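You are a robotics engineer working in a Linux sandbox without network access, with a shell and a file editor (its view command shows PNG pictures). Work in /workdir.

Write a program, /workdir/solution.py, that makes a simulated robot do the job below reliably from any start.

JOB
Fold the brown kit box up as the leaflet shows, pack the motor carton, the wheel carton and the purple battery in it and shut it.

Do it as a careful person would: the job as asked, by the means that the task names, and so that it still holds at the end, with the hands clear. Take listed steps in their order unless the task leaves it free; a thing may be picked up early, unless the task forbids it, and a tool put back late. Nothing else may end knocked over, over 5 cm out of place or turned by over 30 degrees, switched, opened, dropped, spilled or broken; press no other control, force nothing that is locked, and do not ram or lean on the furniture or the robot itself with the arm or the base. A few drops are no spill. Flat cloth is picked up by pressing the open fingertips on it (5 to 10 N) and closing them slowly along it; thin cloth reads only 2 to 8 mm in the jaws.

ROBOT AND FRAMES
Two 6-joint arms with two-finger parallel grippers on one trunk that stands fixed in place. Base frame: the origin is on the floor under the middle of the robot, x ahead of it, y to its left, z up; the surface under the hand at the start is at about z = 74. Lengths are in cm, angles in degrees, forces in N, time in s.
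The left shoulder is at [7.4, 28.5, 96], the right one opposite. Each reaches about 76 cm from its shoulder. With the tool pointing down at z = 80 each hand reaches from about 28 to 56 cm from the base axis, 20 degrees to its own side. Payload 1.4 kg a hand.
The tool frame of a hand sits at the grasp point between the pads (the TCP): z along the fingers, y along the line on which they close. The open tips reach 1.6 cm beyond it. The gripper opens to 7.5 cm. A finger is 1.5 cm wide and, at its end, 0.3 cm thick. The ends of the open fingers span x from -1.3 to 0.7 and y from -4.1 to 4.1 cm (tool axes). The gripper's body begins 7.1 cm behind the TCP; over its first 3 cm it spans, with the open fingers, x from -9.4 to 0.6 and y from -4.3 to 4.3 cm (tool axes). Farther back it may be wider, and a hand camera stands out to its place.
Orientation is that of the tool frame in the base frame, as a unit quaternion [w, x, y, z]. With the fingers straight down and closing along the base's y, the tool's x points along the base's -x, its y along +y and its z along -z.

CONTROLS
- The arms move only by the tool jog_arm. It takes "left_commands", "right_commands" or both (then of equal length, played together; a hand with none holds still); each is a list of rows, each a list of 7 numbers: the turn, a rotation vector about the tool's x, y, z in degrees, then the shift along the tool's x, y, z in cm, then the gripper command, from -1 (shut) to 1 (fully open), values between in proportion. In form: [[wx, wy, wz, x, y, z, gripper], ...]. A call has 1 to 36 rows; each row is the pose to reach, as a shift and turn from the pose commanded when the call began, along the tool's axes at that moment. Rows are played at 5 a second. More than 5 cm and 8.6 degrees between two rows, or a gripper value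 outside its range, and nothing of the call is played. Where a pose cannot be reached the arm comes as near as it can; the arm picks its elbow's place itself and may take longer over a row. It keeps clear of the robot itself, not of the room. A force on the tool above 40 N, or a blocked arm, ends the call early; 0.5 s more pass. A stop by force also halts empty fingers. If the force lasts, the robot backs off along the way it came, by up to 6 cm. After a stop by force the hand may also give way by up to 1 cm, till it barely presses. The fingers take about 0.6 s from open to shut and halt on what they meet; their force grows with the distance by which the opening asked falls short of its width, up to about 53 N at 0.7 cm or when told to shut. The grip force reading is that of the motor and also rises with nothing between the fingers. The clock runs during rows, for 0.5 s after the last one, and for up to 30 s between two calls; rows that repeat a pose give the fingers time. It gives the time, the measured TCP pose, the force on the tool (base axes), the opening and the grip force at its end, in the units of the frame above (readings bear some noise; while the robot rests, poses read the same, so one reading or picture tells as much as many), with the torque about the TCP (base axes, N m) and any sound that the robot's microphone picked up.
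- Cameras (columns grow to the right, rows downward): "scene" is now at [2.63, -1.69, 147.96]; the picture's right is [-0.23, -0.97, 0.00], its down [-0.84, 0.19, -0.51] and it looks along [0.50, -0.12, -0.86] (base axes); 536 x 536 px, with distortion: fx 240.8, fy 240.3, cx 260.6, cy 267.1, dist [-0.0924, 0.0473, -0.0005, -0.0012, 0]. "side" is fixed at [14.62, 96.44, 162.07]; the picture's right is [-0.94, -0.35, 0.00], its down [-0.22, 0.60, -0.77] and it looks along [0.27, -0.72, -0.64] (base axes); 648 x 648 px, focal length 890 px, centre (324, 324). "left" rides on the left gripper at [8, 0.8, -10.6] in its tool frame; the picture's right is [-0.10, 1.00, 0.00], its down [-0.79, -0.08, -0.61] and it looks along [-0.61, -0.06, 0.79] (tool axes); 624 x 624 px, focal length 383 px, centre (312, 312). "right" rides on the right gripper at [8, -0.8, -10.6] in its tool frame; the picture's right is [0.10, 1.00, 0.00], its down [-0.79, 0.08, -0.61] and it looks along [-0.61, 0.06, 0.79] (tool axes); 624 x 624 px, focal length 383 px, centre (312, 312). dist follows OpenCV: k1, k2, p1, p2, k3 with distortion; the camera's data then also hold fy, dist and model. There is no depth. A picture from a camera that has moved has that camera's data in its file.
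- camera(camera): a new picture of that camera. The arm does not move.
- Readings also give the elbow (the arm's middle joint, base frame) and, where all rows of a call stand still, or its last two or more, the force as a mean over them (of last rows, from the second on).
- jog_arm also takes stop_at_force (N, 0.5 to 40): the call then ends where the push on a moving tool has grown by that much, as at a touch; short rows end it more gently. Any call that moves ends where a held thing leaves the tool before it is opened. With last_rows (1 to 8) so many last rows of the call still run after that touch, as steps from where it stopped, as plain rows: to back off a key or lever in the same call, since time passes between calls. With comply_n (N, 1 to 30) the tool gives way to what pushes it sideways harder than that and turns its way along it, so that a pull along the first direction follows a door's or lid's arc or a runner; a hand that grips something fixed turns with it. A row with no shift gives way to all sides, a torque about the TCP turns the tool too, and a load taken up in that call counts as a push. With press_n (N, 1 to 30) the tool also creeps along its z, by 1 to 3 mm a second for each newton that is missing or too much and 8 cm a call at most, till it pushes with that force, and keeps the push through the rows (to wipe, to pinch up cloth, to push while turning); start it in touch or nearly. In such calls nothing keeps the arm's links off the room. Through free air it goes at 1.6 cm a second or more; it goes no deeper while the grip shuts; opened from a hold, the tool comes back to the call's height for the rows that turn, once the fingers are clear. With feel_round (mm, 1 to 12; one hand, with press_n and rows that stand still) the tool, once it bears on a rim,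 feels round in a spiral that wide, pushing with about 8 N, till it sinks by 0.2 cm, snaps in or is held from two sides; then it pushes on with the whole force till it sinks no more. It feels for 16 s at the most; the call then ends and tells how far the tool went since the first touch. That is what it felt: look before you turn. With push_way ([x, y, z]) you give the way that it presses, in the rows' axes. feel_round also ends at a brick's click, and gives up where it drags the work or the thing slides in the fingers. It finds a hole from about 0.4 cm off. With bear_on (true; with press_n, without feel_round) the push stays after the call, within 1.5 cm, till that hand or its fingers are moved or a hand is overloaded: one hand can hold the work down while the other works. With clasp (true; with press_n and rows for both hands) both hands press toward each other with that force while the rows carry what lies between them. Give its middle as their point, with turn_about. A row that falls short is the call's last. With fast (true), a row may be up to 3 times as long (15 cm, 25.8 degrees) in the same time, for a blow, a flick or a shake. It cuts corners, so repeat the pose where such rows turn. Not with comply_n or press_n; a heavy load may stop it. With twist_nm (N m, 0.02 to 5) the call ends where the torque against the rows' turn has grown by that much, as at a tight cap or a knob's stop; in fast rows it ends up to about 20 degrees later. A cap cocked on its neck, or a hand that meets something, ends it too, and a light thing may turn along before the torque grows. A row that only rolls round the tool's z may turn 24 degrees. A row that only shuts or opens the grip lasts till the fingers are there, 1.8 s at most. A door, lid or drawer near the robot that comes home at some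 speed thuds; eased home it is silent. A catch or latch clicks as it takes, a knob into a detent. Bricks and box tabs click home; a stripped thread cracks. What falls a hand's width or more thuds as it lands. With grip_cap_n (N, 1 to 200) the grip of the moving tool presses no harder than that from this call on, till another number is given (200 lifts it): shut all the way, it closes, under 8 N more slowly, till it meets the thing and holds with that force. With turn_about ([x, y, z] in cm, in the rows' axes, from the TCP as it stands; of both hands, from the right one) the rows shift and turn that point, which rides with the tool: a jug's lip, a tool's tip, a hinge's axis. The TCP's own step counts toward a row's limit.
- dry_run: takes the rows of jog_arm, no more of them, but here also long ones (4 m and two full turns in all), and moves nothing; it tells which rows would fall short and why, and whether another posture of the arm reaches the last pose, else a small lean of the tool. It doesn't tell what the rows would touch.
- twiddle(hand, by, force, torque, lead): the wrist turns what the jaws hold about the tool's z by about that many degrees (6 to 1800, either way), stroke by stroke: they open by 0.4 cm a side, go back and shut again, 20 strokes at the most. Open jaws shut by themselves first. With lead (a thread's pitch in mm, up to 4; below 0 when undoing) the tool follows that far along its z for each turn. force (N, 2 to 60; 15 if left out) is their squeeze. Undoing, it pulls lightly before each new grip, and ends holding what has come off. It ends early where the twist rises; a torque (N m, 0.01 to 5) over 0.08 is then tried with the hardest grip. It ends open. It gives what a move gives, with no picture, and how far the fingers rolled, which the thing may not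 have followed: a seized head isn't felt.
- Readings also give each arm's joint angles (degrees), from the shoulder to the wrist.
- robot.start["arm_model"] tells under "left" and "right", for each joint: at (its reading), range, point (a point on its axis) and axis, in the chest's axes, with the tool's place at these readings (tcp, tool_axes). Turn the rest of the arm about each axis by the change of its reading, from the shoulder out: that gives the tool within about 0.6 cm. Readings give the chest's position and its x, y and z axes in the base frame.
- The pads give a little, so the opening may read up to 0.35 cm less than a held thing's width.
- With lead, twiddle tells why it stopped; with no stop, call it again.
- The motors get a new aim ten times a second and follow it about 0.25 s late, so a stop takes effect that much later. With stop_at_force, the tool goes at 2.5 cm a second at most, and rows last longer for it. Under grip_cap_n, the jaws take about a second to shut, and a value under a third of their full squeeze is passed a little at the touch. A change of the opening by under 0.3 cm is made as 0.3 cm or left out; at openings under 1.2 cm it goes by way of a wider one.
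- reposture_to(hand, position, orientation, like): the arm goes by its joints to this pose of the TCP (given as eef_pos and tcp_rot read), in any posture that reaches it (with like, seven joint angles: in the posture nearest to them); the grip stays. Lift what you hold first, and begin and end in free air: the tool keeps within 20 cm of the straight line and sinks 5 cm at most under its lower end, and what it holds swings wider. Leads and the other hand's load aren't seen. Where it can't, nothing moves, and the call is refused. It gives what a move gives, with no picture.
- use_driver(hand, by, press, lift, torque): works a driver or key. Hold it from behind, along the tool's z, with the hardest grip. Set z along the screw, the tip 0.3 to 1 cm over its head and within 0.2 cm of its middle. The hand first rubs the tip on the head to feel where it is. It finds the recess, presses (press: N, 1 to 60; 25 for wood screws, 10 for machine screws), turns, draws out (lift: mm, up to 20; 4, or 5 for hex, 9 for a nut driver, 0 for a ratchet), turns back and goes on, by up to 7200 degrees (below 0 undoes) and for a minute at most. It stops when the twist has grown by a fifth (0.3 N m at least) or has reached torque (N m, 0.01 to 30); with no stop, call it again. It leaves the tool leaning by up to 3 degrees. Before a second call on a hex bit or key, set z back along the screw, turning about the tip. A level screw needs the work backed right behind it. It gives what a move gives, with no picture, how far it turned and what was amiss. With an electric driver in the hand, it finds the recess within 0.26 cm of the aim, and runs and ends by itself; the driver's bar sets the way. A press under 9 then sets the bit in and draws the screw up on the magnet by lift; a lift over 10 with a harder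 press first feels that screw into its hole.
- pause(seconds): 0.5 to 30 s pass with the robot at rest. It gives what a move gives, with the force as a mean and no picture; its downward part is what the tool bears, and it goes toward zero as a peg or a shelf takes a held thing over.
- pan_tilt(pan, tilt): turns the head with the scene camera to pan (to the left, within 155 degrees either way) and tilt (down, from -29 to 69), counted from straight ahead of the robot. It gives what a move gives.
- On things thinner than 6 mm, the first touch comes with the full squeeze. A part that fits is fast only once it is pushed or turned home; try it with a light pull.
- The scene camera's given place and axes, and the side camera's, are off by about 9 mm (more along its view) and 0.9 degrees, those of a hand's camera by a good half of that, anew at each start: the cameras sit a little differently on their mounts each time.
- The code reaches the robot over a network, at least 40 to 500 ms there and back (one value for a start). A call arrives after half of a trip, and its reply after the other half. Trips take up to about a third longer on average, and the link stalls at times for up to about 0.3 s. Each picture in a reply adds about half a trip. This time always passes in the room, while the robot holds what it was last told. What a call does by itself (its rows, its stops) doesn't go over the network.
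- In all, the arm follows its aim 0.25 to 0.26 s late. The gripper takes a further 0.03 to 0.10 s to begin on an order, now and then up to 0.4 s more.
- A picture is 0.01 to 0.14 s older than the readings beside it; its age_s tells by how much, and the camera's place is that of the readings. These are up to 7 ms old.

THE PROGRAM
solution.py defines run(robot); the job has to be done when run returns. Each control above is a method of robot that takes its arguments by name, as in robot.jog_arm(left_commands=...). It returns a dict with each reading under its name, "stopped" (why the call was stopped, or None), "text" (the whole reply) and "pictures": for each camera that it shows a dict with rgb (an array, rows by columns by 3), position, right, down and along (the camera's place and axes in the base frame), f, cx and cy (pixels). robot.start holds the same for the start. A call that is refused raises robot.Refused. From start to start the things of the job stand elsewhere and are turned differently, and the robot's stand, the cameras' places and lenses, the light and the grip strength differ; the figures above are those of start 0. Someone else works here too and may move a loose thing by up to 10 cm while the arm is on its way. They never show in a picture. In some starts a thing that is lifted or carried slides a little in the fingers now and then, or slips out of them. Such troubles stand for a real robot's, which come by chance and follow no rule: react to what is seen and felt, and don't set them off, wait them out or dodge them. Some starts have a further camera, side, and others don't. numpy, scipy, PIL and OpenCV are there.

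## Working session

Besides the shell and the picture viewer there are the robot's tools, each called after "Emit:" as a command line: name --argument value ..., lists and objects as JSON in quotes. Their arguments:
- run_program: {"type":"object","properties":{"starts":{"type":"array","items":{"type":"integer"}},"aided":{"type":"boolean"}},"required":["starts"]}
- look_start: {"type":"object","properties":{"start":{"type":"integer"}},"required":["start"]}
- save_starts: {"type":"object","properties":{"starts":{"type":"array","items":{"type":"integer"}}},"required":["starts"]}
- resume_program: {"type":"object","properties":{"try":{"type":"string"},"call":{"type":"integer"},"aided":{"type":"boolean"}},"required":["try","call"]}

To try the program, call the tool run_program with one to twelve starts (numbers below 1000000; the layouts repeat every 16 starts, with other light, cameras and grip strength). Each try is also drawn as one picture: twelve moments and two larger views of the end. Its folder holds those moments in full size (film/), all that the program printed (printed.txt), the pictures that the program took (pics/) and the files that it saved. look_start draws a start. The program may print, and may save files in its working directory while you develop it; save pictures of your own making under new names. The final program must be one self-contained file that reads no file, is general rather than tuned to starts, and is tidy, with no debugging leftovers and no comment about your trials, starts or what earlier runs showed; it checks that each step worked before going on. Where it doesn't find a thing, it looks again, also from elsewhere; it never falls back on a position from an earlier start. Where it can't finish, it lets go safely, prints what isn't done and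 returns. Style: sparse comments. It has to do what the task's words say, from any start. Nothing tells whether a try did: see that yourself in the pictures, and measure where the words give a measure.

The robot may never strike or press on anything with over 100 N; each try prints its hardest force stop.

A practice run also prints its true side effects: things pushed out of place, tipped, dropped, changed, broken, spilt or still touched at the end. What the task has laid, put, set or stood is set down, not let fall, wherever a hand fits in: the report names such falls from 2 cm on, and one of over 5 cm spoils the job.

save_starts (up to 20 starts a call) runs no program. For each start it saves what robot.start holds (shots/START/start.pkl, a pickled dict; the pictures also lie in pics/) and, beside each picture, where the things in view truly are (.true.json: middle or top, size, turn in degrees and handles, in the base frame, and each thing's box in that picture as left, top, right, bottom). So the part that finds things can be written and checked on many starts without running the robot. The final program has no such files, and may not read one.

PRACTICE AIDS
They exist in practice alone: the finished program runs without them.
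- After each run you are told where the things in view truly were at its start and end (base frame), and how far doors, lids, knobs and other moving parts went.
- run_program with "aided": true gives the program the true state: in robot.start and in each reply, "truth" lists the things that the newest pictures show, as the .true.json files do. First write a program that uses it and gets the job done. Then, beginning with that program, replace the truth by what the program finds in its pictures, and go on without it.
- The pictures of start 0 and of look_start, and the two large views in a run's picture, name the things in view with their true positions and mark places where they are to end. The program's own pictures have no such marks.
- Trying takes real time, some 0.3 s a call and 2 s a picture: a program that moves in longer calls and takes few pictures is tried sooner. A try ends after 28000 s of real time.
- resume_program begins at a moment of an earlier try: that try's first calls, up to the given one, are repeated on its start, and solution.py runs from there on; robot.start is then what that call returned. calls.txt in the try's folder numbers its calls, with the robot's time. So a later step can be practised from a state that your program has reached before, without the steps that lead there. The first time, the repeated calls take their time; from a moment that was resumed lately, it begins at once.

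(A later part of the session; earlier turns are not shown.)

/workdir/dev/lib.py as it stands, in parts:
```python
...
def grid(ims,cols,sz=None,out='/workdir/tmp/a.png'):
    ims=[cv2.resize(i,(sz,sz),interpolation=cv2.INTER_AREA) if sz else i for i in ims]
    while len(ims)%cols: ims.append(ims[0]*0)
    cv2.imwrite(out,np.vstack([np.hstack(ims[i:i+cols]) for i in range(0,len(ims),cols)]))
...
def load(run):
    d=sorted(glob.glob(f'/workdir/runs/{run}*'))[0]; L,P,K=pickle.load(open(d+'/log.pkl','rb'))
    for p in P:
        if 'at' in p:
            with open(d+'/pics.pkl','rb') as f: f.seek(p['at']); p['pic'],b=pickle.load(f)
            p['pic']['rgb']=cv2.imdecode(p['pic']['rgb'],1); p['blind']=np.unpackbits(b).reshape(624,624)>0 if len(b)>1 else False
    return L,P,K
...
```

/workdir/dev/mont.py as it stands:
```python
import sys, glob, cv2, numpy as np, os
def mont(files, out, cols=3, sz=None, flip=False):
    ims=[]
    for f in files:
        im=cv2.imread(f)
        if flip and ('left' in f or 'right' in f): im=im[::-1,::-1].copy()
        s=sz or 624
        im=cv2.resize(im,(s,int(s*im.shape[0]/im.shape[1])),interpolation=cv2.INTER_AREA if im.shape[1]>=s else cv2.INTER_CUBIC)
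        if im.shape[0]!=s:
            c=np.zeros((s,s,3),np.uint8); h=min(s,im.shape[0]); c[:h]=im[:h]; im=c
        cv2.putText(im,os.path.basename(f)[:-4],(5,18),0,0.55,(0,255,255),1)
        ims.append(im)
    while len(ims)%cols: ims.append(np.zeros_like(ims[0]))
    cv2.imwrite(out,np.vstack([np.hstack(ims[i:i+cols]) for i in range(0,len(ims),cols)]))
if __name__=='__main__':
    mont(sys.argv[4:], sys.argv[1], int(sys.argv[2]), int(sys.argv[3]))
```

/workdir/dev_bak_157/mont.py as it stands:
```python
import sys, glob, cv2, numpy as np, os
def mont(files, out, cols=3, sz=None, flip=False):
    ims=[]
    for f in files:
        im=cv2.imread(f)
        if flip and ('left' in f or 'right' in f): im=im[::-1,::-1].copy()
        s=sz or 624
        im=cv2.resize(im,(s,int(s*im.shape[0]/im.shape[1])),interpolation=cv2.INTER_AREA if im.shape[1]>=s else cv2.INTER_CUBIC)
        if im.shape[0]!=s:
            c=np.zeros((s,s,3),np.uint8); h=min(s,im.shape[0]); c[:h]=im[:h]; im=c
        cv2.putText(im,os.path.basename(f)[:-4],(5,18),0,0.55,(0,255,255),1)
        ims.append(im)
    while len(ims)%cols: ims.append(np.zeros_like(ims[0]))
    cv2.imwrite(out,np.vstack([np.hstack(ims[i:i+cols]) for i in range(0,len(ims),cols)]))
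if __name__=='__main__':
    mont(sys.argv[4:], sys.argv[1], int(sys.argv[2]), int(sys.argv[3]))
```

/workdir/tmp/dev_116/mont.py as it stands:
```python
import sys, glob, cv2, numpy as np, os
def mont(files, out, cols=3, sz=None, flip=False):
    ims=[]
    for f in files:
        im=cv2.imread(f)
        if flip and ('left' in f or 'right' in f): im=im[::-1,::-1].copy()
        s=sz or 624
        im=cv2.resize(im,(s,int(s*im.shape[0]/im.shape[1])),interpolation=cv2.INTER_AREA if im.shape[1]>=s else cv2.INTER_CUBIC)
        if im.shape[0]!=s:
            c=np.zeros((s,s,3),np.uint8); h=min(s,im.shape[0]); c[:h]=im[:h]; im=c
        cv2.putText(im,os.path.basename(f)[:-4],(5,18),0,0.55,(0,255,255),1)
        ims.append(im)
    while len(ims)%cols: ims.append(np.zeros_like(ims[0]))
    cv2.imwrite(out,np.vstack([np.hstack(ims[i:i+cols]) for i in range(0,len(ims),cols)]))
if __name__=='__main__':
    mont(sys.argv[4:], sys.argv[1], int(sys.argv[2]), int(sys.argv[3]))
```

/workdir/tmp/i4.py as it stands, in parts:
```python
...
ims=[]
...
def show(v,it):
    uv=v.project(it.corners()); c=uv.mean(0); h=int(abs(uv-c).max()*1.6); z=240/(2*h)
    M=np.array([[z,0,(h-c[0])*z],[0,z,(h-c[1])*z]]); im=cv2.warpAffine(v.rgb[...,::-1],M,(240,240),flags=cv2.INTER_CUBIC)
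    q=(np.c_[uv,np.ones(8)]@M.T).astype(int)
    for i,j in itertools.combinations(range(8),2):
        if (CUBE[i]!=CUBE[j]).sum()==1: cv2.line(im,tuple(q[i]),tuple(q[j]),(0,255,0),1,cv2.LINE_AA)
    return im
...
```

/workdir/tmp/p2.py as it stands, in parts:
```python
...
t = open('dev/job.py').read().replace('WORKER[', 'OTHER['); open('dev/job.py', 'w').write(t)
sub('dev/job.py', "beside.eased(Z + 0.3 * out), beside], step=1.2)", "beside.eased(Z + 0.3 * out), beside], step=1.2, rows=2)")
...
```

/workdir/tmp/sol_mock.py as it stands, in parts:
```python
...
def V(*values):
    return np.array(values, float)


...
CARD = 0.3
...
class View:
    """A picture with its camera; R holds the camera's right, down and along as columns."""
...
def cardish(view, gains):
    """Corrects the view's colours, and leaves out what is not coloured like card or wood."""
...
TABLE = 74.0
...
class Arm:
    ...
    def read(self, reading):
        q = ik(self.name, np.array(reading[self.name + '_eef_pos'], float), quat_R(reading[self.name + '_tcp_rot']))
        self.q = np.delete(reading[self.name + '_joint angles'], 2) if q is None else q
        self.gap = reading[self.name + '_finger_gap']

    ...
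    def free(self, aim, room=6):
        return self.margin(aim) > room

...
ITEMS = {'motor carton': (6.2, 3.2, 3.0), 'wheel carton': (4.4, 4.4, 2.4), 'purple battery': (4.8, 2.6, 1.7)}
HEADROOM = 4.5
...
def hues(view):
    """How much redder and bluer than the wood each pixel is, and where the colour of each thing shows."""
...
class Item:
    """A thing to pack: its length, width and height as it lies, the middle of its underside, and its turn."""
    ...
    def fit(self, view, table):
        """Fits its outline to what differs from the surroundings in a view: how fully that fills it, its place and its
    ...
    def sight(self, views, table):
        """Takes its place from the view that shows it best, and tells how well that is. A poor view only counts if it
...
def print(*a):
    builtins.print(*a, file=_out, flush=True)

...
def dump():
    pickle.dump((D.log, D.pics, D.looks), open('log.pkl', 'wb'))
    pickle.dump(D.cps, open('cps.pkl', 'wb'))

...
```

```bash
cd /workdir && python3 dev/mont.py tmp/a.png 2 560 runs/170_start1018/pics/514_right.png runs/170_start1018/pics/517_right.png runs/170_start1018/pics/541_right.png runs/170_start1018/pics/544_right.png; grep -n "def keep" -A14 dev/debug.py; ls runs/170_start1018 | head -30; ls tmp/*.py | tr '\n' ' '
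```

```text
158:def keep(box, kind, views):
159-    D.fresh = list({n for v in views for n in v.seen})
160-    D.looks.append(dict(kind=kind, step=D.step, call=D.calls, pics=[v.index for v in views], box=pickle.loads(pickle.dumps(vars(box))), items=[dict(vars(i)) for i in D.items],
161-                        truth={n: D.T[n] for n in D.fresh}, gauge=D.gauge))
162-
163-def note_look(body, box, found, quality, views):
164-    keep(box, 'box', views); D.box = box
165-    t = found.moved(*found.place)
166-    if D.T: true_box(t); t.move(*(t.place + D.gauge))
167-    locked = found.angles['inner wall'] > 85 and t.angles['inner wall'] > 85
168-    show = lambda n, a, b: f"{SHORT[n]} {a:.0f}" + (f"(TRUE {b:.0f})" if abs(a - b) > 5.5 else '')
169-    print(f"[{D.calls} {D.clock:.0f}s] look q {quality:.2f} at {found.place.round(1)} moved {(found.place - box.place).round(1)}" + (f" ERR {(found.place - t.place).round(1)}" if off(found, t.place, 1.5, 2) else ''),
170-          ' '.join(show(n, a, t.angles[n]) for n, a in found.angles.items() if max(abs(a), abs(t.angles[n])) > 5.5 and not (locked and n in LOCKED)))
171-
172-def note_item(item, fill, x, size, views):
calls.txt
cps.pkl
film
film.png
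log.pkl
out.txt
pics
pics.pkl
printed.txt
solution.py
tmp/b1.py tmp/blk.py tmp/blk2.py tmp/blk3.py tmp/c1.py tmp/c2.py tmp/c3.py tmp/c4.py tmp/cb.py tmp/cc.py tmp/crop.py tmp/d1.py tmp/ed.py tmp/edge.py tmp/edge2.py tmp/endm.py tmp/ev.py tmp/f1.py tmp/f2.py tmp/final_163.py tmp/g1.py tmp/g2.py tmp/g3.py tmp/g4.py tmp/g5.py tmp/gripmap.py tmp/h1.py tmp/h2.py tmp/h3.py tmp/i1.py tmp/i2.py tmp/i3.py tmp/i4.py tmp/i5.py tmp/j1.py tmp/job_v1.py tmp/l1.py tmp/lg.py tmp/mkset.py tmp/o.py tmp/o1.py tmp/o2.py tmp/o3.py tmp/p1.py tmp/p2.py tmp/p3.py tmp/p4.py tmp/p5.py tmp/p6.py tmp/p7.py tmp/p8.py tmp/pr.py tmp/r1.py tmp/r2.py tmp/r3.py tmp/s1.py tmp/s15.py tmp/s2.py tmp/s3.py tmp/scan.py tmp/show.py tmp/sol_mock.py tmp/sub.py tmp/t1.py tmp/t2.py tmp/t3.py tmp/t4.py tmp/t5.py tmp/t6.py tmp/t7.py tmp/t8.py tmp/t9.py tmp/tabs.py tmp/tidy.py tmp/top.py tmp/tr.py tmp/w1.py tmp/w2.py tmp/w3.py tmp/w4.py tmp/wstat.py tmp/x.py tmp/z1.py 
```

View /workdir/tmp/a.png

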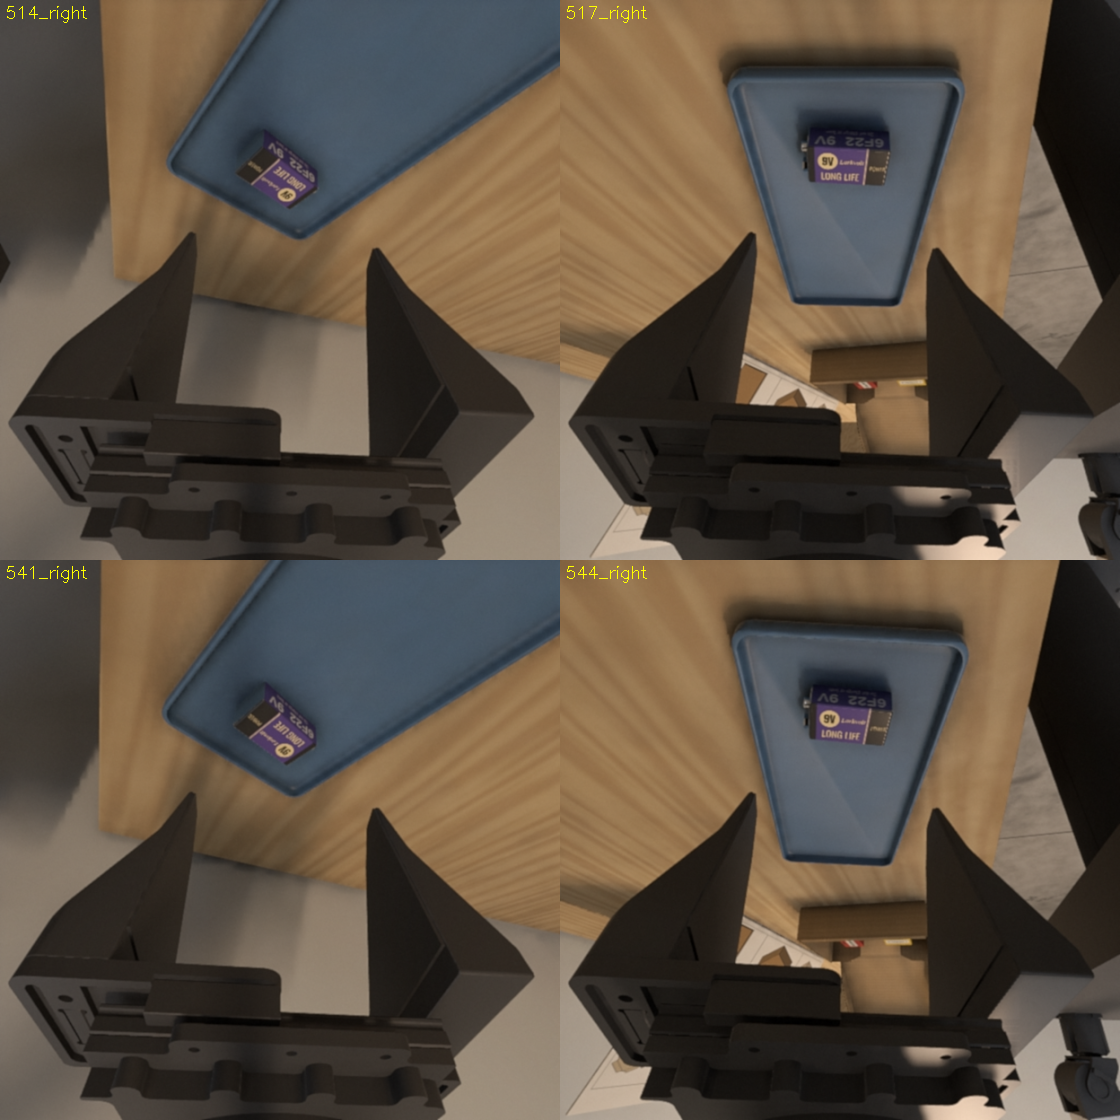

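```bash
cd /workdir && head -40 tmp/i5.py; echo ------; head -30 tmp/i3.py; echo -----; cat tmp/lg.py | head -30; grep -n "class View" -A45 dev/see.py dev/body.py | cut -d- -f3- | head -80
```

```text
exec(open('/workdir/tmp/i4.py').read().split("if __name__")[0])
rows=[]
for f in sorted(glob.glob('/workdir/tmp/set/b_*')):
    k=pickle.load(open(f,'rb'))
    if not k['step'].startswith(('pack','fold flap','move')): continue
    k=case(f); line=f[-16:-4]+' '+k['step'][:10].ljust(10)
    for n in ITEMS:
        it=Item(n); t=k['items'].get(n); r=[it.fit(v,Tb) for v in k['views']]; ok=it.sight(k['views'],Tb)
        if ok:
            j=int(np.argmax([x[0] for x in r])); ims.append(show(k['views'][j],it))
            line+=f" | {j} {ok:.2f} "+(f"{(it.foot[:2]-t['centre'][:2]-k['gauge'][:2]).round(1)} {round((it.yaw-t['yaw']-k['gauge'][2]+45)%90-45)}" if t else 'NO TRUTH')+('' if tuple(it.size)==ITEMS[n] else ' TUMBLED')
        else: line+=' | none'+(' MISSED' if t else '')
    print(line)
grid(ims[:80],10,190)
------
exec(open('/workdir/dev/lib.py').read())
def hues(v):
    c=np.log(cv2.GaussianBlur(v.rgb.astype(np.float32),(0,0),0.7+0.5*(len(v.rgb)>600))+8)
    h=c[...,::2]-c[...,1:2]
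    return h-np.median(h[v.free>0],0), c[...,1]-np.median(c[...,1][v.free>0])
cols={'motor carton':(0,0,255),'wheel carton':(0,200,200),'purple battery':(255,0,160),'blue parts tray':(255,120,0)}
ims=[]
for cam in ('scene','right'):
  H={k:[] for k in list(cols)+['rest']}
  for n in range(56):
    v=cardish(View(start(n)['pictures'][cam])); raw=View({k:x for k,x in start(n)['pictures'][cam].items() if k!='dist'}); raw=cardish(raw)
    T={t['name']:t for t in json.load(open(f'shots/{n}/pics/000_{cam}.true.json'))['things']}
    h,l=hues(raw); rest=np.ones(l.shape,bool)
    for k in cols:
        if 'box' in T.get(k,{}):
            a,b,c,d=T[k]['box']; m=np.zeros(l.shape,bool); m[max(b,0):d,max(a,0):c]=1
            if k=='blue parts tray': m&=rest
            H[k].append(h[m]); rest[max(b-4,0):d+4,max(a-4,0):c+4]=0
    H['rest'].append(h[rest][::5])
  for k,x in H.items():
    x=np.vstack(x); g=np.histogram2d(x[:,1],x[:,0],bins=200,range=[[-1.6,1.6],[-1.6,1.6]])[0]
    im=cv2.resize(cv2.applyColorMap((np.log1p(g)/np.log1p(g.max())*255).astype(np.uint8),cv2.COLORMAP_INFERNO),(400,400),interpolation=0)
    for t in np.arange(-1.5,1.6,.5):
        p=int((t+1.6)*125); im[p,::4]=im[::4,p]=(255,255,255) if t==0 else (110,110,110)
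    cv2.putText(im,cam+' '+k,(4,14),0,0.5,(255,255,255)); ims.append(im)
grid(ims,5)
-----
import sys,pickle,glob,numpy as np
np.set_printoptions(suppress=True,linewidth=200,precision=1)
L=pickle.load(open(f'/workdir/runs/{sys.argv[1]}/log.pkl','rb'))[0]
for n,c,r in L:
    if int(sys.argv[2])<=n<=int(sys.argv[3]) and 'left_eef_pos' in r:
        for h in sys.argv[4:] or ('left','right'):
            print(n,c[:6],h[0],round(r['clock'],1),np.array(r[h+'_eef_pos']),'F',np.array(r[h+'_force']),'q',np.delete(r[h+'_joint angles'],2),'g',r[h+'_finger_gap'],r[h+'_gripper_force'])
dev/see.py:5:class View:
    """A picture with its camera; R holds the camera's right, down and along as columns."""
    def __init__(self, pic):
        self.rgb = pic['rgb']
        self.p, self.R = np.array(pic['position'], float), np.array([pic['right'], pic['down'], pic['along']], float).T
        self.K = np.array([[pic['f'], 0, pic['cx']], [0, pic.get('fy', pic['f']), pic['cy']], [0, 0, 1]], float)
        if 'dist' in pic:
            self.rgb = cv2.undistort(self.rgb, self.K, np.array(pic['dist'], float))
        c = cv2.GaussianBlur(self.rgb.astype(np.float32), (0, 0), 0.6)
        self.grey = np.log(c[..., :2].mean(2) + 10)
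        self.free = np.ones(self.grey.shape, np.uint8)

    def project(self, P, pose=None):
        p, R = pose or (self.p, self.R)
        q = (P - p) @ R
        return q[..., :2] / np.maximum(q[..., 2:], 1e-3) * self.K.diagonal()[:2] + self.K[:2, 2]

    def ground(self, uv, z):
        d = np.concatenate([(uv - self.K[:2, 2]) / self.K.diagonal()[:2], np.ones_like(uv[..., :1])], -1) @ self.R.T
        return self.p + d * (z - self.p[2]) / d[..., 2:]

    def sample(self, image, uv):
        flat = uv.reshape(len(uv), -1, 2).astype(np.float32)
        return cv2.remap(image, flat, None, cv2.INTER_LINEAR, borderMode=cv2.BORDER_CONSTANT).reshape(uv.shape[:-1])


def plane(xs, ys, z):
    return np.stack(np.broadcast_arrays(*np.meshgrid(xs, ys), z), -1)


def placed(angles):
    F = frames(angles)
    R = np.array([F[n][0] for n in NAMES])[SITE_PANEL]
    t = np.array([F[n][1] for n in NAMES])[SITE_PANEL]
    return F, R, np.einsum('nij,nj->ni', R, SITE_AT) + t


class Edges:
    """How well the picture shows each piece of edge, at offsets across its expected place."""
    def __init__(self, view, pose, angles, reach):
        eye = pose[0]
        F, R, P = placed(angles)
        half, up = np.einsum('nij,nj->ni', R, SITE_HALF), R[:, :, 2]
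        out = np.cross(half, up)
        out /= np.linalg.norm(out, axis=1, keepdims=True)
        look = eye - P
```

```bash
cd /workdir && cat tmp/i4.py; cat dev/lib.py; cat tmp/mkset.py; ls tmp/set | wc -l; ls tmp/set | cut -c1-1 | sort | uniq -c; grep -n "def view" -A28 dev/body.py
```

```text
exec(open('/workdir/dev/lib.py').read())
ims=[]
class Tb: edge=22; end=-50
def show(v,it):
    uv=v.project(it.corners()); c=uv.mean(0); h=int(abs(uv-c).max()*1.6); z=240/(2*h)
    M=np.array([[z,0,(h-c[0])*z],[0,z,(h-c[1])*z]]); im=cv2.warpAffine(v.rgb[...,::-1],M,(240,240),flags=cv2.INTER_CUBIC)
    q=(np.c_[uv,np.ones(8)]@M.T).astype(int)
    for i,j in itertools.combinations(range(8),2):
        if (CUBE[i]!=CUBE[j]).sum()==1: cv2.line(im,tuple(q[i]),tuple(q[j]),(0,255,0),1,cv2.LINE_AA)
    return im
if __name__=='__main__':
  for f in sorted(glob.glob('/workdir/tmp/set/i_*')):
    k=case(f); v=k['views'][0]
    for n in ITEMS:
        it=Item(n); t=k['items'].get(n); it.foot=t and V(*t['centre'])+(1,1,0); t0=time.time(); ok=it.sight([v],Tb)
        if ok:
            print(f[-16:-4],n[:5],round(ok,2),it.size,(it.foot[:2]-t['centre'][:2]-k['gauge'][:2],round((it.yaw-t['yaw']-k['gauge'][2]+45)%90-45)) if t else 'NO TRUTH',round(time.time()-t0,1)); ims.append(show(v,it))
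        elif t: print(f[-16:-4],n[:5],'not found',t['centre'])
  grid(ims,8)
import sys; sys.path.insert(0,'/workdir/dev')
import sys,pickle,json,glob,os,time
for _f in ('kin','model','see','body','sight','look','item','job'): exec(open(f'/workdir/dev/{_f}.py').read())
note_item=note_look=lambda *a: None
np.set_printoptions(suppress=True,linewidth=200,precision=2)
def draw(view,pose,angles,scores=None,edges=None,k=1):
    im=cv2.resize(view.rgb[...,::-1],None,fx=k,fy=k,interpolation=cv2.INTER_CUBIC).copy()
    e=Edges(view,pose,angles,2); sc=e.score(np.zeros(len(e.ids)))
    for p,s in zip(e.uv,sc): cv2.circle(im,(int((p[0]+.5)*k*8-4),int((p[1]+.5)*k*8-4)),10,(0,255,0) if s>0.3 else (0,0,255) if s<-0.3 else (0,255,255),-1,cv2.LINE_AA,3)
    return im
def grid(ims,cols,sz=None,out='/workdir/tmp/a.png'):
    ims=[cv2.resize(i,(sz,sz),interpolation=cv2.INTER_AREA) if sz else i for i in ims]
    while len(ims)%cols: ims.append(ims[0]*0)
    cv2.imwrite(out,np.vstack([np.hstack(ims[i:i+cols]) for i in range(0,len(ims),cols)]))
def start(n): return pickle.load(open(f'/workdir/shots/{n}/start.pkl','rb'))
def truth(n):
    return {t['name'].replace('brown kit box ',''):t for f in glob.glob(f'/workdir/shots/{n}/pics/*.true.json') for t in json.load(open(f))['things']}
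def truebox(T): t=T['brown kit box']; return Box(*t['centre'][:2],t['yaw'])
def loadpic(f):
    d=json.load(open(f.replace('.png','.json'))); d['rgb']=cv2.imread(f)[...,::-1].copy(); return d
def fill(T):
    """True angles of all panels, with parents derived from their children."""
    t=T['brown kit box']; tilt=t['tilt'] if t['tilt']>1.5 else 0
    c,s=math.cos(math.radians(tilt)),math.sin(math.radians(tilt))
    b=Box(*(V(*t['centre'])+rot(Z,t['yaw'])@V(0,8.8*(1-c)+0.15*s,0))[:2],t['yaw'],tilt); A={}
    for n in NAMES[1:]:
        if n in T and 'now' in T[n]: A[n]=T[n]['now']
    for side,sg in (('left',-1),('right',1)):
        for e in (' front ear',' back ear'):
            if side+' side' not in A and side+e in T:
                q=b.local(V(*T[side+e]['pivot'])); a=V(*T[side+e]['axis'])@b.R; a*=np.sign(a[0]*(q[0]-sg*9.15)+a[2]*(q[2]-0.15))
                A[side+' side']=math.degrees(math.atan2(a[2],sg*a[0]))
    return b,A
def load(run):
    d=sorted(glob.glob(f'/workdir/runs/{run}*'))[0]; L,P,K=pickle.load(open(d+'/log.pkl','rb'))
    for p in P:
        if 'at' in p:
            with open(d+'/pics.pkl','rb') as f: f.seek(p['at']); p['pic'],b=pickle.load(f)
            p['pic']['rgb']=cv2.imdecode(p['pic']['rgb'],1); p['blind']=np.unpackbits(b).reshape(624,624)>0 if len(b)>1 else False
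    return L,P,K
def looks(run):
    L,P,K=load(run); out=[]
    for k in K:
        views=[]
        for i in k['pics']:
            v=View(P[i]['pic']); v.p,v.R=P[i]['pose']; v=cardish(v,P[i].get('gains',np.ones(3))); v.free*=~np.array(P[i].get('blind',False)); v.cam=P[i]['cam']; views.append(v)
        box=Box(0,0,0); vars(box).update(k['box']); out.append(dict(k,views=views,box=box))
    return out
def case(f):
    k=pickle.load(open(f if '/' in f else glob.glob(f'/workdir/tmp/set/*{f}*')[0],'rb')); views=[]
    for p in k['pics']:
        v=View(p['pic']); v.p,v.R=p['pose']; v=cardish(v,np.ones(3)); v.cam=p['cam']; v.arm=None if v.cam=='scene' else v.cam
        v.blind=np.unpackbits(p['blind']).reshape(624,624)>0 if len(p['blind'])>1 else np.zeros(v.free.shape,bool)
        v.free*=~v.blind; views.append(v)
        v.stroke,v.tolerances,v.error=(4,(6,3),(0.15,0.3)) if v.arm else (2.5,(2,1),(0.3,0.3))
    k['views']=views
    for key in ('pred','before'):
        b=Box(0,0,0); vars(b).update(k[key]); k[key]=b
    t=k['true']=k['pred'].moved(*k['place']); t.angles.update(k['angles'])
    return k
SHORT = {n: ''.join(w[0] for w in n.split()).upper() for n in NAMES}; SHORT.update({'lid': 'LID', 'lid flap': 'FLAP'})
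# builds tmp/set/*.pkl : one look each, with the true state
exec(open('/workdir/dev/lib.py').read())
os.makedirs('/workdir/tmp/set',exist_ok=True)
for d in sum([sorted(glob.glob(f'/workdir/runs/{r}*')) for r in sys.argv[1:]],[]):
    L,P,K=pickle.load(open(d+'/log.pkl','rb')); name=os.path.basename(d).replace('start','s'); prev=None; n=0
    cp=pickle.load(open(d+'/cps.pkl','rb'))
    starts=sorted(int(l.split()[1]) for l in open(d+'/out.txt') if l.startswith('##'))
    for k in K:
        T=k['truth']
        if 'brown kit box' not in T: continue
        b,A=fill(T); b.move(*(b.place+k['gauge']),b.tilt)
        S=pickle.loads(cp[max([c for c in starts if c<k['call']] or [min(cp)])])
        out=dict(kind=k['kind'],step=k['step'],call=k['call'],pics=[dict(P[i],blind=np.packbits(P[i]['blind'])) for i in k['pics']],pred=k['box'],before=S['box'],place=V(*b.place,b.tilt),angles=A,
                 items={m:T[m] for m in ITEMS if m in T},known=k['items'],gauge=k['gauge'],run=name,table=S['table'])
        pickle.dump(out,open(f"/workdir/tmp/set/{'b' if k['kind']=='box' else 'i'}_{name}_{k['call']:03d}.pkl",'wb')); n+=1
    print(name,n)
198
    186 b
     12 i
288:    def view(self, camera):
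289-        """A picture from a camera that has come to rest."""
290-        arm = self.arm.get(camera)
291-        for _ in range(5):
292-            view = View(self.call('camera', camera=camera)['pictures'][camera])
293-            if not arm or np.linalg.norm(arm.eye(view)[0] - arm.lens) < 0.4:
294-                break
295-            self.call('pause', seconds=3)
296-        if camera not in self.gains:
297-            self.gains[camera] = balance(view)
298-        cardish(view, self.gains[camera])
299-        view.arm, view.blind = arm, np.array(arm.blind if arm else False)
300-        view.free *= ~view.blind
301-        if arm:
302-            view.q, view.eye = arm.q, arm.eye(view)
303-            view.p, view.R = arm.camera(view.q, view.eye)
304-        elif self.head:
305-            view.p, view.R = self.head
306-        return view
```

```bash
cd /workdir && cat > tmp/k1.py <<'E'
exec(open('/workdir/tmp/i4.py').read().split("if __name__")[0])
def item_looks(run):
    L,P,K=load(run); out=[]
    for k in K:
        if k['kind']=='box': continue
        views=[]
        for i in k['pics']:
            v=View(P[i]['pic']); v.p,v.R=P[i]['pose']; v=cardish(v,np.ones(3)); v.cam=P[i]['cam']; v.arm=None if v.cam=='scene' else v.cam
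            v.blind=np.array(P[i].get('blind',False)) if v.arm else np.zeros(v.free.shape,bool); v.free*=~v.blind; views.append(v)
        out.append(dict(k,views=views,run=run))
    return out
if __name__=='__main__':
    for k in item_looks(sys.argv[1]):
        if not int(sys.argv[2])<=k['call']<=int(sys.argv[3]): continue
        it=Item(k['kind']); vars(it).update([i for i in k['items'] if i['name']==k['kind']][0])
        ok=it.sight(k['views'],Tb); print(k['call'],k['kind'],round(ok,2),it.foot,round(it.yaw),it.size,k['views'][0].p,k['views'][0].R[:,2]); ims.append(show(k['views'][0],it))
    grid(ims,6)
E
python3 tmp/k1.py 170_start1018 410 440
```

```text
Traceback (most recent call last):
  File "/workdir/tmp/k1.py", line 13, in <module>
    for k in item_looks(sys.argv[1]):
             ~~~~~~~~~~^^^^^^^^^^^^^
  File "/workdir/tmp/k1.py", line 8, in item_looks
    v=View(P[i]['pic']); v.p,v.R=P[i]['pose']; v=cardish(v,np.ones(3)); v.cam=P[i]['cam']; v.arm=None if v.cam=='scene' else v.cam
                                                                        ^^^^^
AttributeError: 'NoneType' object has no attribute 'cam' and no __dict__ for setting new attributes
```

View /workdir/tmp/a.png

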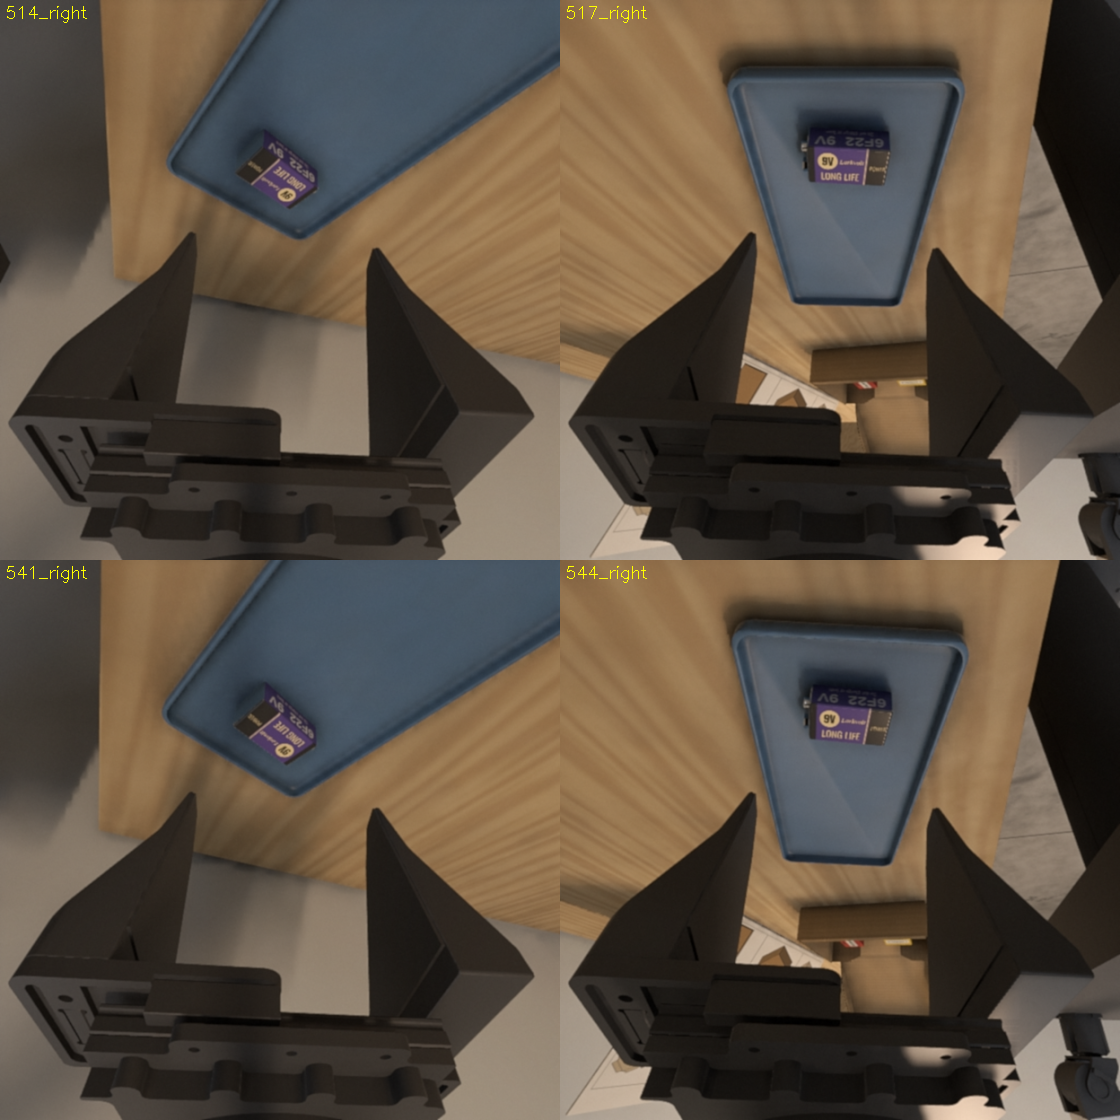

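```bash
cd /workdir && sed -i 's/v=cardish(v,np.ones(3));/cardish(v,np.ones(3));/' tmp/k1.py && python3 tmp/k1.py 170_start1018 410 440
```

```text
417 purple battery 0.74 [ 32.09 -33.33  74.3 ] 156 [4.8 2.6 1.7] [ 27.42 -19.21  91.49] [ 0.29 -0.81 -0.51]
420 purple battery 0.74 [ 31.75 -34.11  74.3 ] 4 [4.8 2.6 1.7] [ 27.61 -45.89  91.05] [ 0.27  0.81 -0.51]
423 purple battery 0.79 [ 32.04 -33.29  74.3 ] 158 [4.8 2.6 1.7] [ 29.67 -21.12  91.2 ] [ 0.12 -0.85 -0.52]
426 purple battery 0.73 [ 31.78 -34.07  74.3 ] 7 [4.8 2.6 1.7] [ 28.02 -45.89  91.23] [ 0.26  0.82 -0.51]
429 purple battery 0.78 [ 32.02 -33.26  74.3 ] 158 [4.8 2.6 1.7] [ 29.86 -21.02  91.25] [ 0.11 -0.85 -0.51]
432 purple battery 0.75 [ 31.81 -34.13  74.3 ] 6 [4.8 2.6 1.7] [ 27.77 -45.87  91.52] [ 0.28  0.81 -0.51]
```

View /workdir/tmp/a.png

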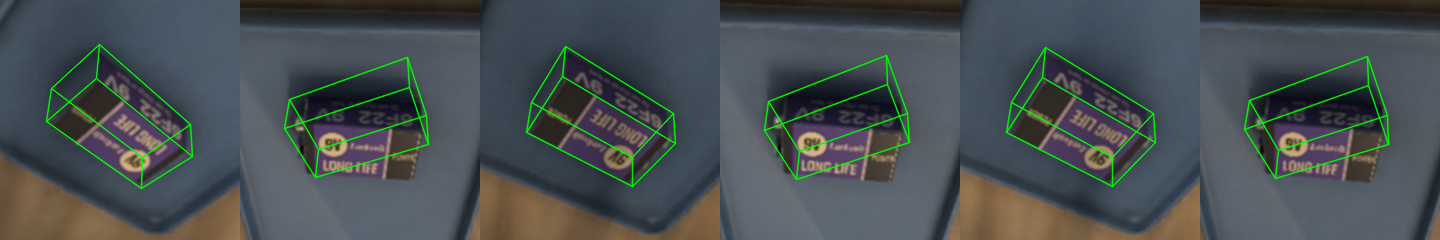

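```bash
cd /workdir && cat > tmp/k2.py <<'E'
exec(open('/workdir/tmp/k1.py').read().split("if __name__")[0])
for k in item_looks(sys.argv[1]):
    if not int(sys.argv[2])<=k['call']<=int(sys.argv[3]): continue
    it=Item(k['kind']); vars(it).update([i for i in k['items'] if i['name']==k['kind']][0])
    v=k['views'][0]; ok=it.sight([v],Tb); red,blue,masks=hues(v); rgb=v.rgb
    for im in (rgb, np.dstack([np.clip((red+1)*127,0,255)]*3), np.dstack([np.clip((blue+0.5)*160,0,255)]*3), np.dstack([m*255 for m in masks.values()])):
        v.rgb=im.astype(np.uint8); ims.append(show(v,it))
grid(ims,4)
E
python3 tmp/k2.py 170_start1018 417 420
```

```text
Traceback (most recent call last):
  File "/workdir/tmp/k2.py", line 1, in <module>
    exec(open('/workdir/tmp/k1.py').read().split("if __name__")[0])
    ~~~~^^^^^^^^^^^^^^^^^^^^^^^^^^^^^^^^^^^^^^^^^^^^^^^^^^^^^^^^^^^
  File "<string>", line 1
    exec(open('/workdir/tmp/i4.py').read().split("
                                                 ^
SyntaxError: unterminated string literal (detected at line 1)
```

View /workdir/tmp/a.png

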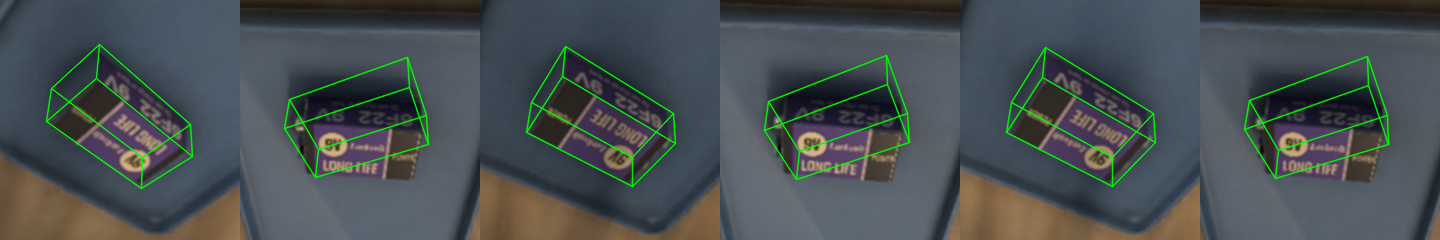

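```bash
cd /workdir && sed -i '1s/.*/exec(open("\/workdir\/tmp\/k1.py").read().rsplit("if __name__",1)[0])/' tmp/k2.py && python3 tmp/k2.py 170_start1018 417 420 && echo ok
```

```text
ok
```

View /workdir/tmp/a.png

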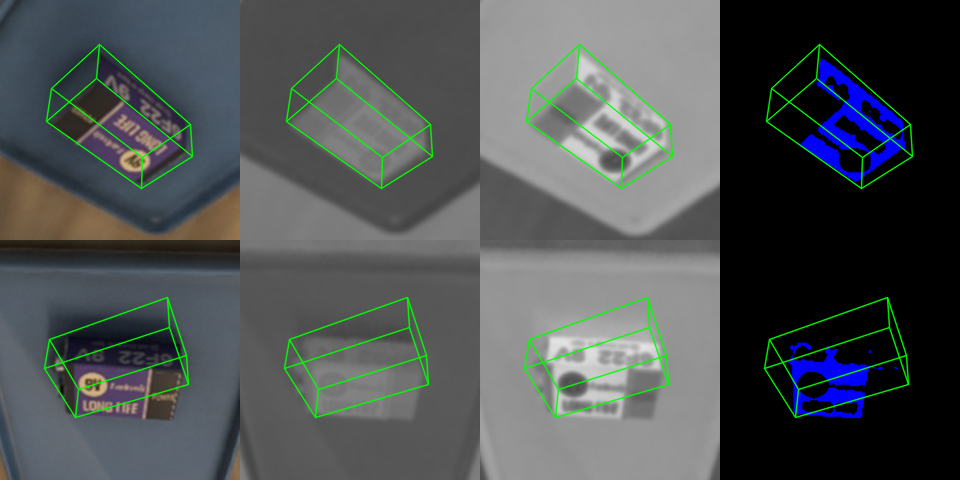

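```bash
cd /workdir && cat > tmp/k3.py <<'E'
exec(open("/workdir/tmp/k1.py").read().rsplit("if __name__",1)[0])
out=[]
for d in sum([sorted(glob.glob(f'/workdir/runs/{r}*')) for r in sys.argv[1:]],[]):
    if not os.path.exists(d+'/log.pkl'): continue
    name=os.path.basename(d); L,P,K=pickle.load(open(d+'/log.pkl','rb')); n=0
    for k in K:
        if k['kind']=='box' and not k['step'].startswith(('pack','fold flap')): continue
        pics=[]
        for i in k['pics']:
            p=dict(P[i])
            if 'at' not in p: break
            with open(d+'/pics.pkl','rb') as f: f.seek(p['at']); p['pic'],p['blind']=pickle.load(f)
            pics.append(p)
        else: out.append(dict(k,pics=pics,run=name)); n+=1
    print(name,n,end='; ')
pickle.dump(out,open('/workdir/tmp/itemset.pkl','wb'))
E
python3 tmp/k3.py 145 156 158 170 16[0-8]; ls -la tmp/itemset.pkl
```

```text
145_start42 9; 145_start48 8; 145_start51 10; 145_start53 9; 145_start57 8; 145_start61 8; 145_start62 8; 145_start63 10; 145_start68 8; 145_start70 9; 145_start71 10; 145_start82 0; 156_start100 9; 156_start101 8; 156_start102 9; 156_start103 13; 156_start104 8; 156_start105 8; 156_start106 9; 156_start107 7; 156_start108 8; 156_start109 9; 156_start110 7; 156_start111 0; 158_start112 9; 158_start113 8; 158_start114 9; 158_start115 13; 158_start116 7; 158_start117 11; 158_start118 7; 158_start119 9; 158_start120 8; 158_start121 9; 158_start124 8; 158_start125 9; 170_start1012 11; 170_start1013 10; 170_start1014 9; 170_start1015 10; 170_start1016 7; 170_start1017 9; 170_start1018 30; 170_start1019 9; 170_start1020 9; 170_start1021 11; 170_start1022 8; 170_start1023 10; 160_start114 0; 161_start114 0; 162_start128 0; 162_start130 0; 162_start131 0; 162_start135 0; 165_start45 12; 166_start45 0; 167_start45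 12; 168_start45 4; -rw-r--r-- 1 agent agent 682083272 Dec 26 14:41 tmp/itemset.pkl
```

```bash
cd /workdir && python3 - <<'E'
import pickle
S=pickle.load(open('tmp/itemset.pkl','rb'))
A=[k for k in S if k['kind']!='box']; B=[k for k in S if k['kind']=='box']
print(len(A),len(B),sum(k['kind'] in k['truth'] for k in A))
pickle.dump(A,open('tmp/itemA.pkl','wb')); pickle.dump(B[::2],open('tmp/itemB.pkl','wb'))
E
rm tmp/itemset.pkl
cat > tmp/k4.py <<'E'
exec(open("/workdir/tmp/k1.py").read().rsplit("if __name__",1)[0])
cv2.setNumThreads(1)
def views_of(k):
    out=[]
    for p in k['pics']:
        v=View(dict(p['pic'],rgb=cv2.imdecode(p['pic']['rgb'],1))); v.p,v.R=p['pose']; cardish(v,p.get('gains',np.ones(3))); v.cam=p['cam']; v.arm=None if v.cam=='scene' else v.cam
        v.blind=np.unpackbits(p['blind']).reshape(624,624)>0 if len(p['blind'])>1 else np.zeros(v.free.shape,bool); v.free*=~v.blind; out.append(v)
    return out
def one(i):
    k=S[i]; vs=views_of(k); res=[]
    for n in ([k['kind']] if k['kind']!='box' else ITEMS):
        it=Item(n); vars(it).update([j for j in k['items'] if j['name']==n][0]); t=k['truth'].get(n); t0=time.time()
        r=[it.fit(v,Tb) for v in vs]; j=max(range(len(r)),key=lambda j:(r[j][2][2]>HEADROOM,r[j][0])); fill,x,size=r[j]; dt=time.time()-t0
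        im=err=None
        if fill:
            it.foot,it.yaw,it.size=V(*x[:2],TABLE+CARD),20*x[2],size; im=show(vs[j],it); cv2.putText(im,f"{k['run'][:3]}/{k['run'][9:]}/{k['call']} {fill:.2f}",(2,16),0,0.6,(0,255,255),2)
            if t: err=V(*(x[:2]-t['centre'][:2]-k['gauge'][:2]),(it.yaw-t['yaw']-k['gauge'][2]+45)%90-45)
        res.append(dict(run=k['run'],call=k['call'],name=n,fill=fill,x=x,size=size,err=err,im=im,dt=dt,t=t,cam=vs[j].cam))
    return res
if __name__=='__main__':
    import multiprocessing as mp
    S=pickle.load(open(f'/workdir/tmp/item{sys.argv[1]}.pkl','rb'))
    with mp.Pool(2) as p: R=sum(p.map(one,range(len(S))),[])
    pickle.dump(R,open(f'/workdir/tmp/res{sys.argv[1]}_{sys.argv[2]}.pkl','wb'))
    for n in ITEMS:
        E=np.array([r['err'] for r in R if r['name']==n and r['err'] is not None]); F=np.array([r['fill'] for r in R if r['name']==n])
        print(n,len(E),'pos',np.percentile(np.linalg.norm(E[:,:2],axis=1),(50,90,100)),'yaw',np.percentile(abs(E[:,2]),(50,90,97,100)),'fill',np.percentile(F,(0,5,50)),'dt',np.mean([r['dt'] for r in R]).round(2))
    print('odd',[(r['run'][9:],r['call'],r['name'][0],r['size'].tolist(),r['t'] and r['t']['tilt']) for r in R if r['fill'] and tuple(r['size'])!=ITEMS[r['name']]])
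E
OMP_NUM_THREADS=1 OPENBLAS_NUM_THREADS=1 python3 tmp/k4.py A old;  OMP_NUM_THREADS=1 OPENBLAS_NUM_THREADS=1 python3 tmp/k4.py B old
```

```text
265 195 186
motor carton 78 pos [0.42 0.94 2.63] yaw [ 0.73  2.09  3.27 11.08] fill [0.87 0.91 0.96] dt 0.13
wheel carton 52 pos [0.52 1.05 2.62] yaw [0.6  1.66 2.48 3.45] fill [0.92 0.93 0.95] dt 0.13
purple battery 56 pos [0.69 2.64 3.91] yaw [ 1.19  9.31 25.41 41.07] fill [0.4  0.59 0.74] dt 0.13
odd []
motor carton 66 pos [0.55 1.78 4.35] yaw [ 0.91 10.76 37.95 43.91] fill [0.   0.16 0.98] dt 0.31
wheel carton 66 pos [0.5  2.54 4.31] yaw [ 1.94  9.4  19.41 43.44] fill [0.   0.   0.96] dt 0.31
purple battery 61 pos [1.33 2.62 4.38] yaw [10.68 33.61 41.9  42.55] fill [0.   0.   0.51] dt 0.31
odd [('48', 406, 'w', [4.4, 2.4, 4.4], 0), ('1021', 433, 'p', [4.8, 1.7, 2.6], None)]
```

```bash
cd /workdir && cat > tmp/k5.py <<'E'
exec(open('/workdir/dev/lib.py').read())
R=[r for r in pickle.load(open(f'/workdir/tmp/res{sys.argv[1]}.pkl','rb')) if r['name'][0] in sys.argv[2] and r['im'] is not None]
if len(sys.argv)>4: R=[r for r in R if r['cam']==sys.argv[4]]
R.sort(key=lambda r:-(abs(r['err'][2])+3*np.linalg.norm(r['err'][:2])) if r['err'] is not None else -6)
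ims=[]
for r in R[:int(sys.argv[3])]:
    if r['err'] is not None: cv2.putText(r['im'],str(r['err'].round(1)),(2,232),0,0.6,(0,255,255),2)
    ims.append(r['im'])
grid(ims,8,190)
E
python3 tmp/k5.py A_old p 56
```

```text
(no output)
```

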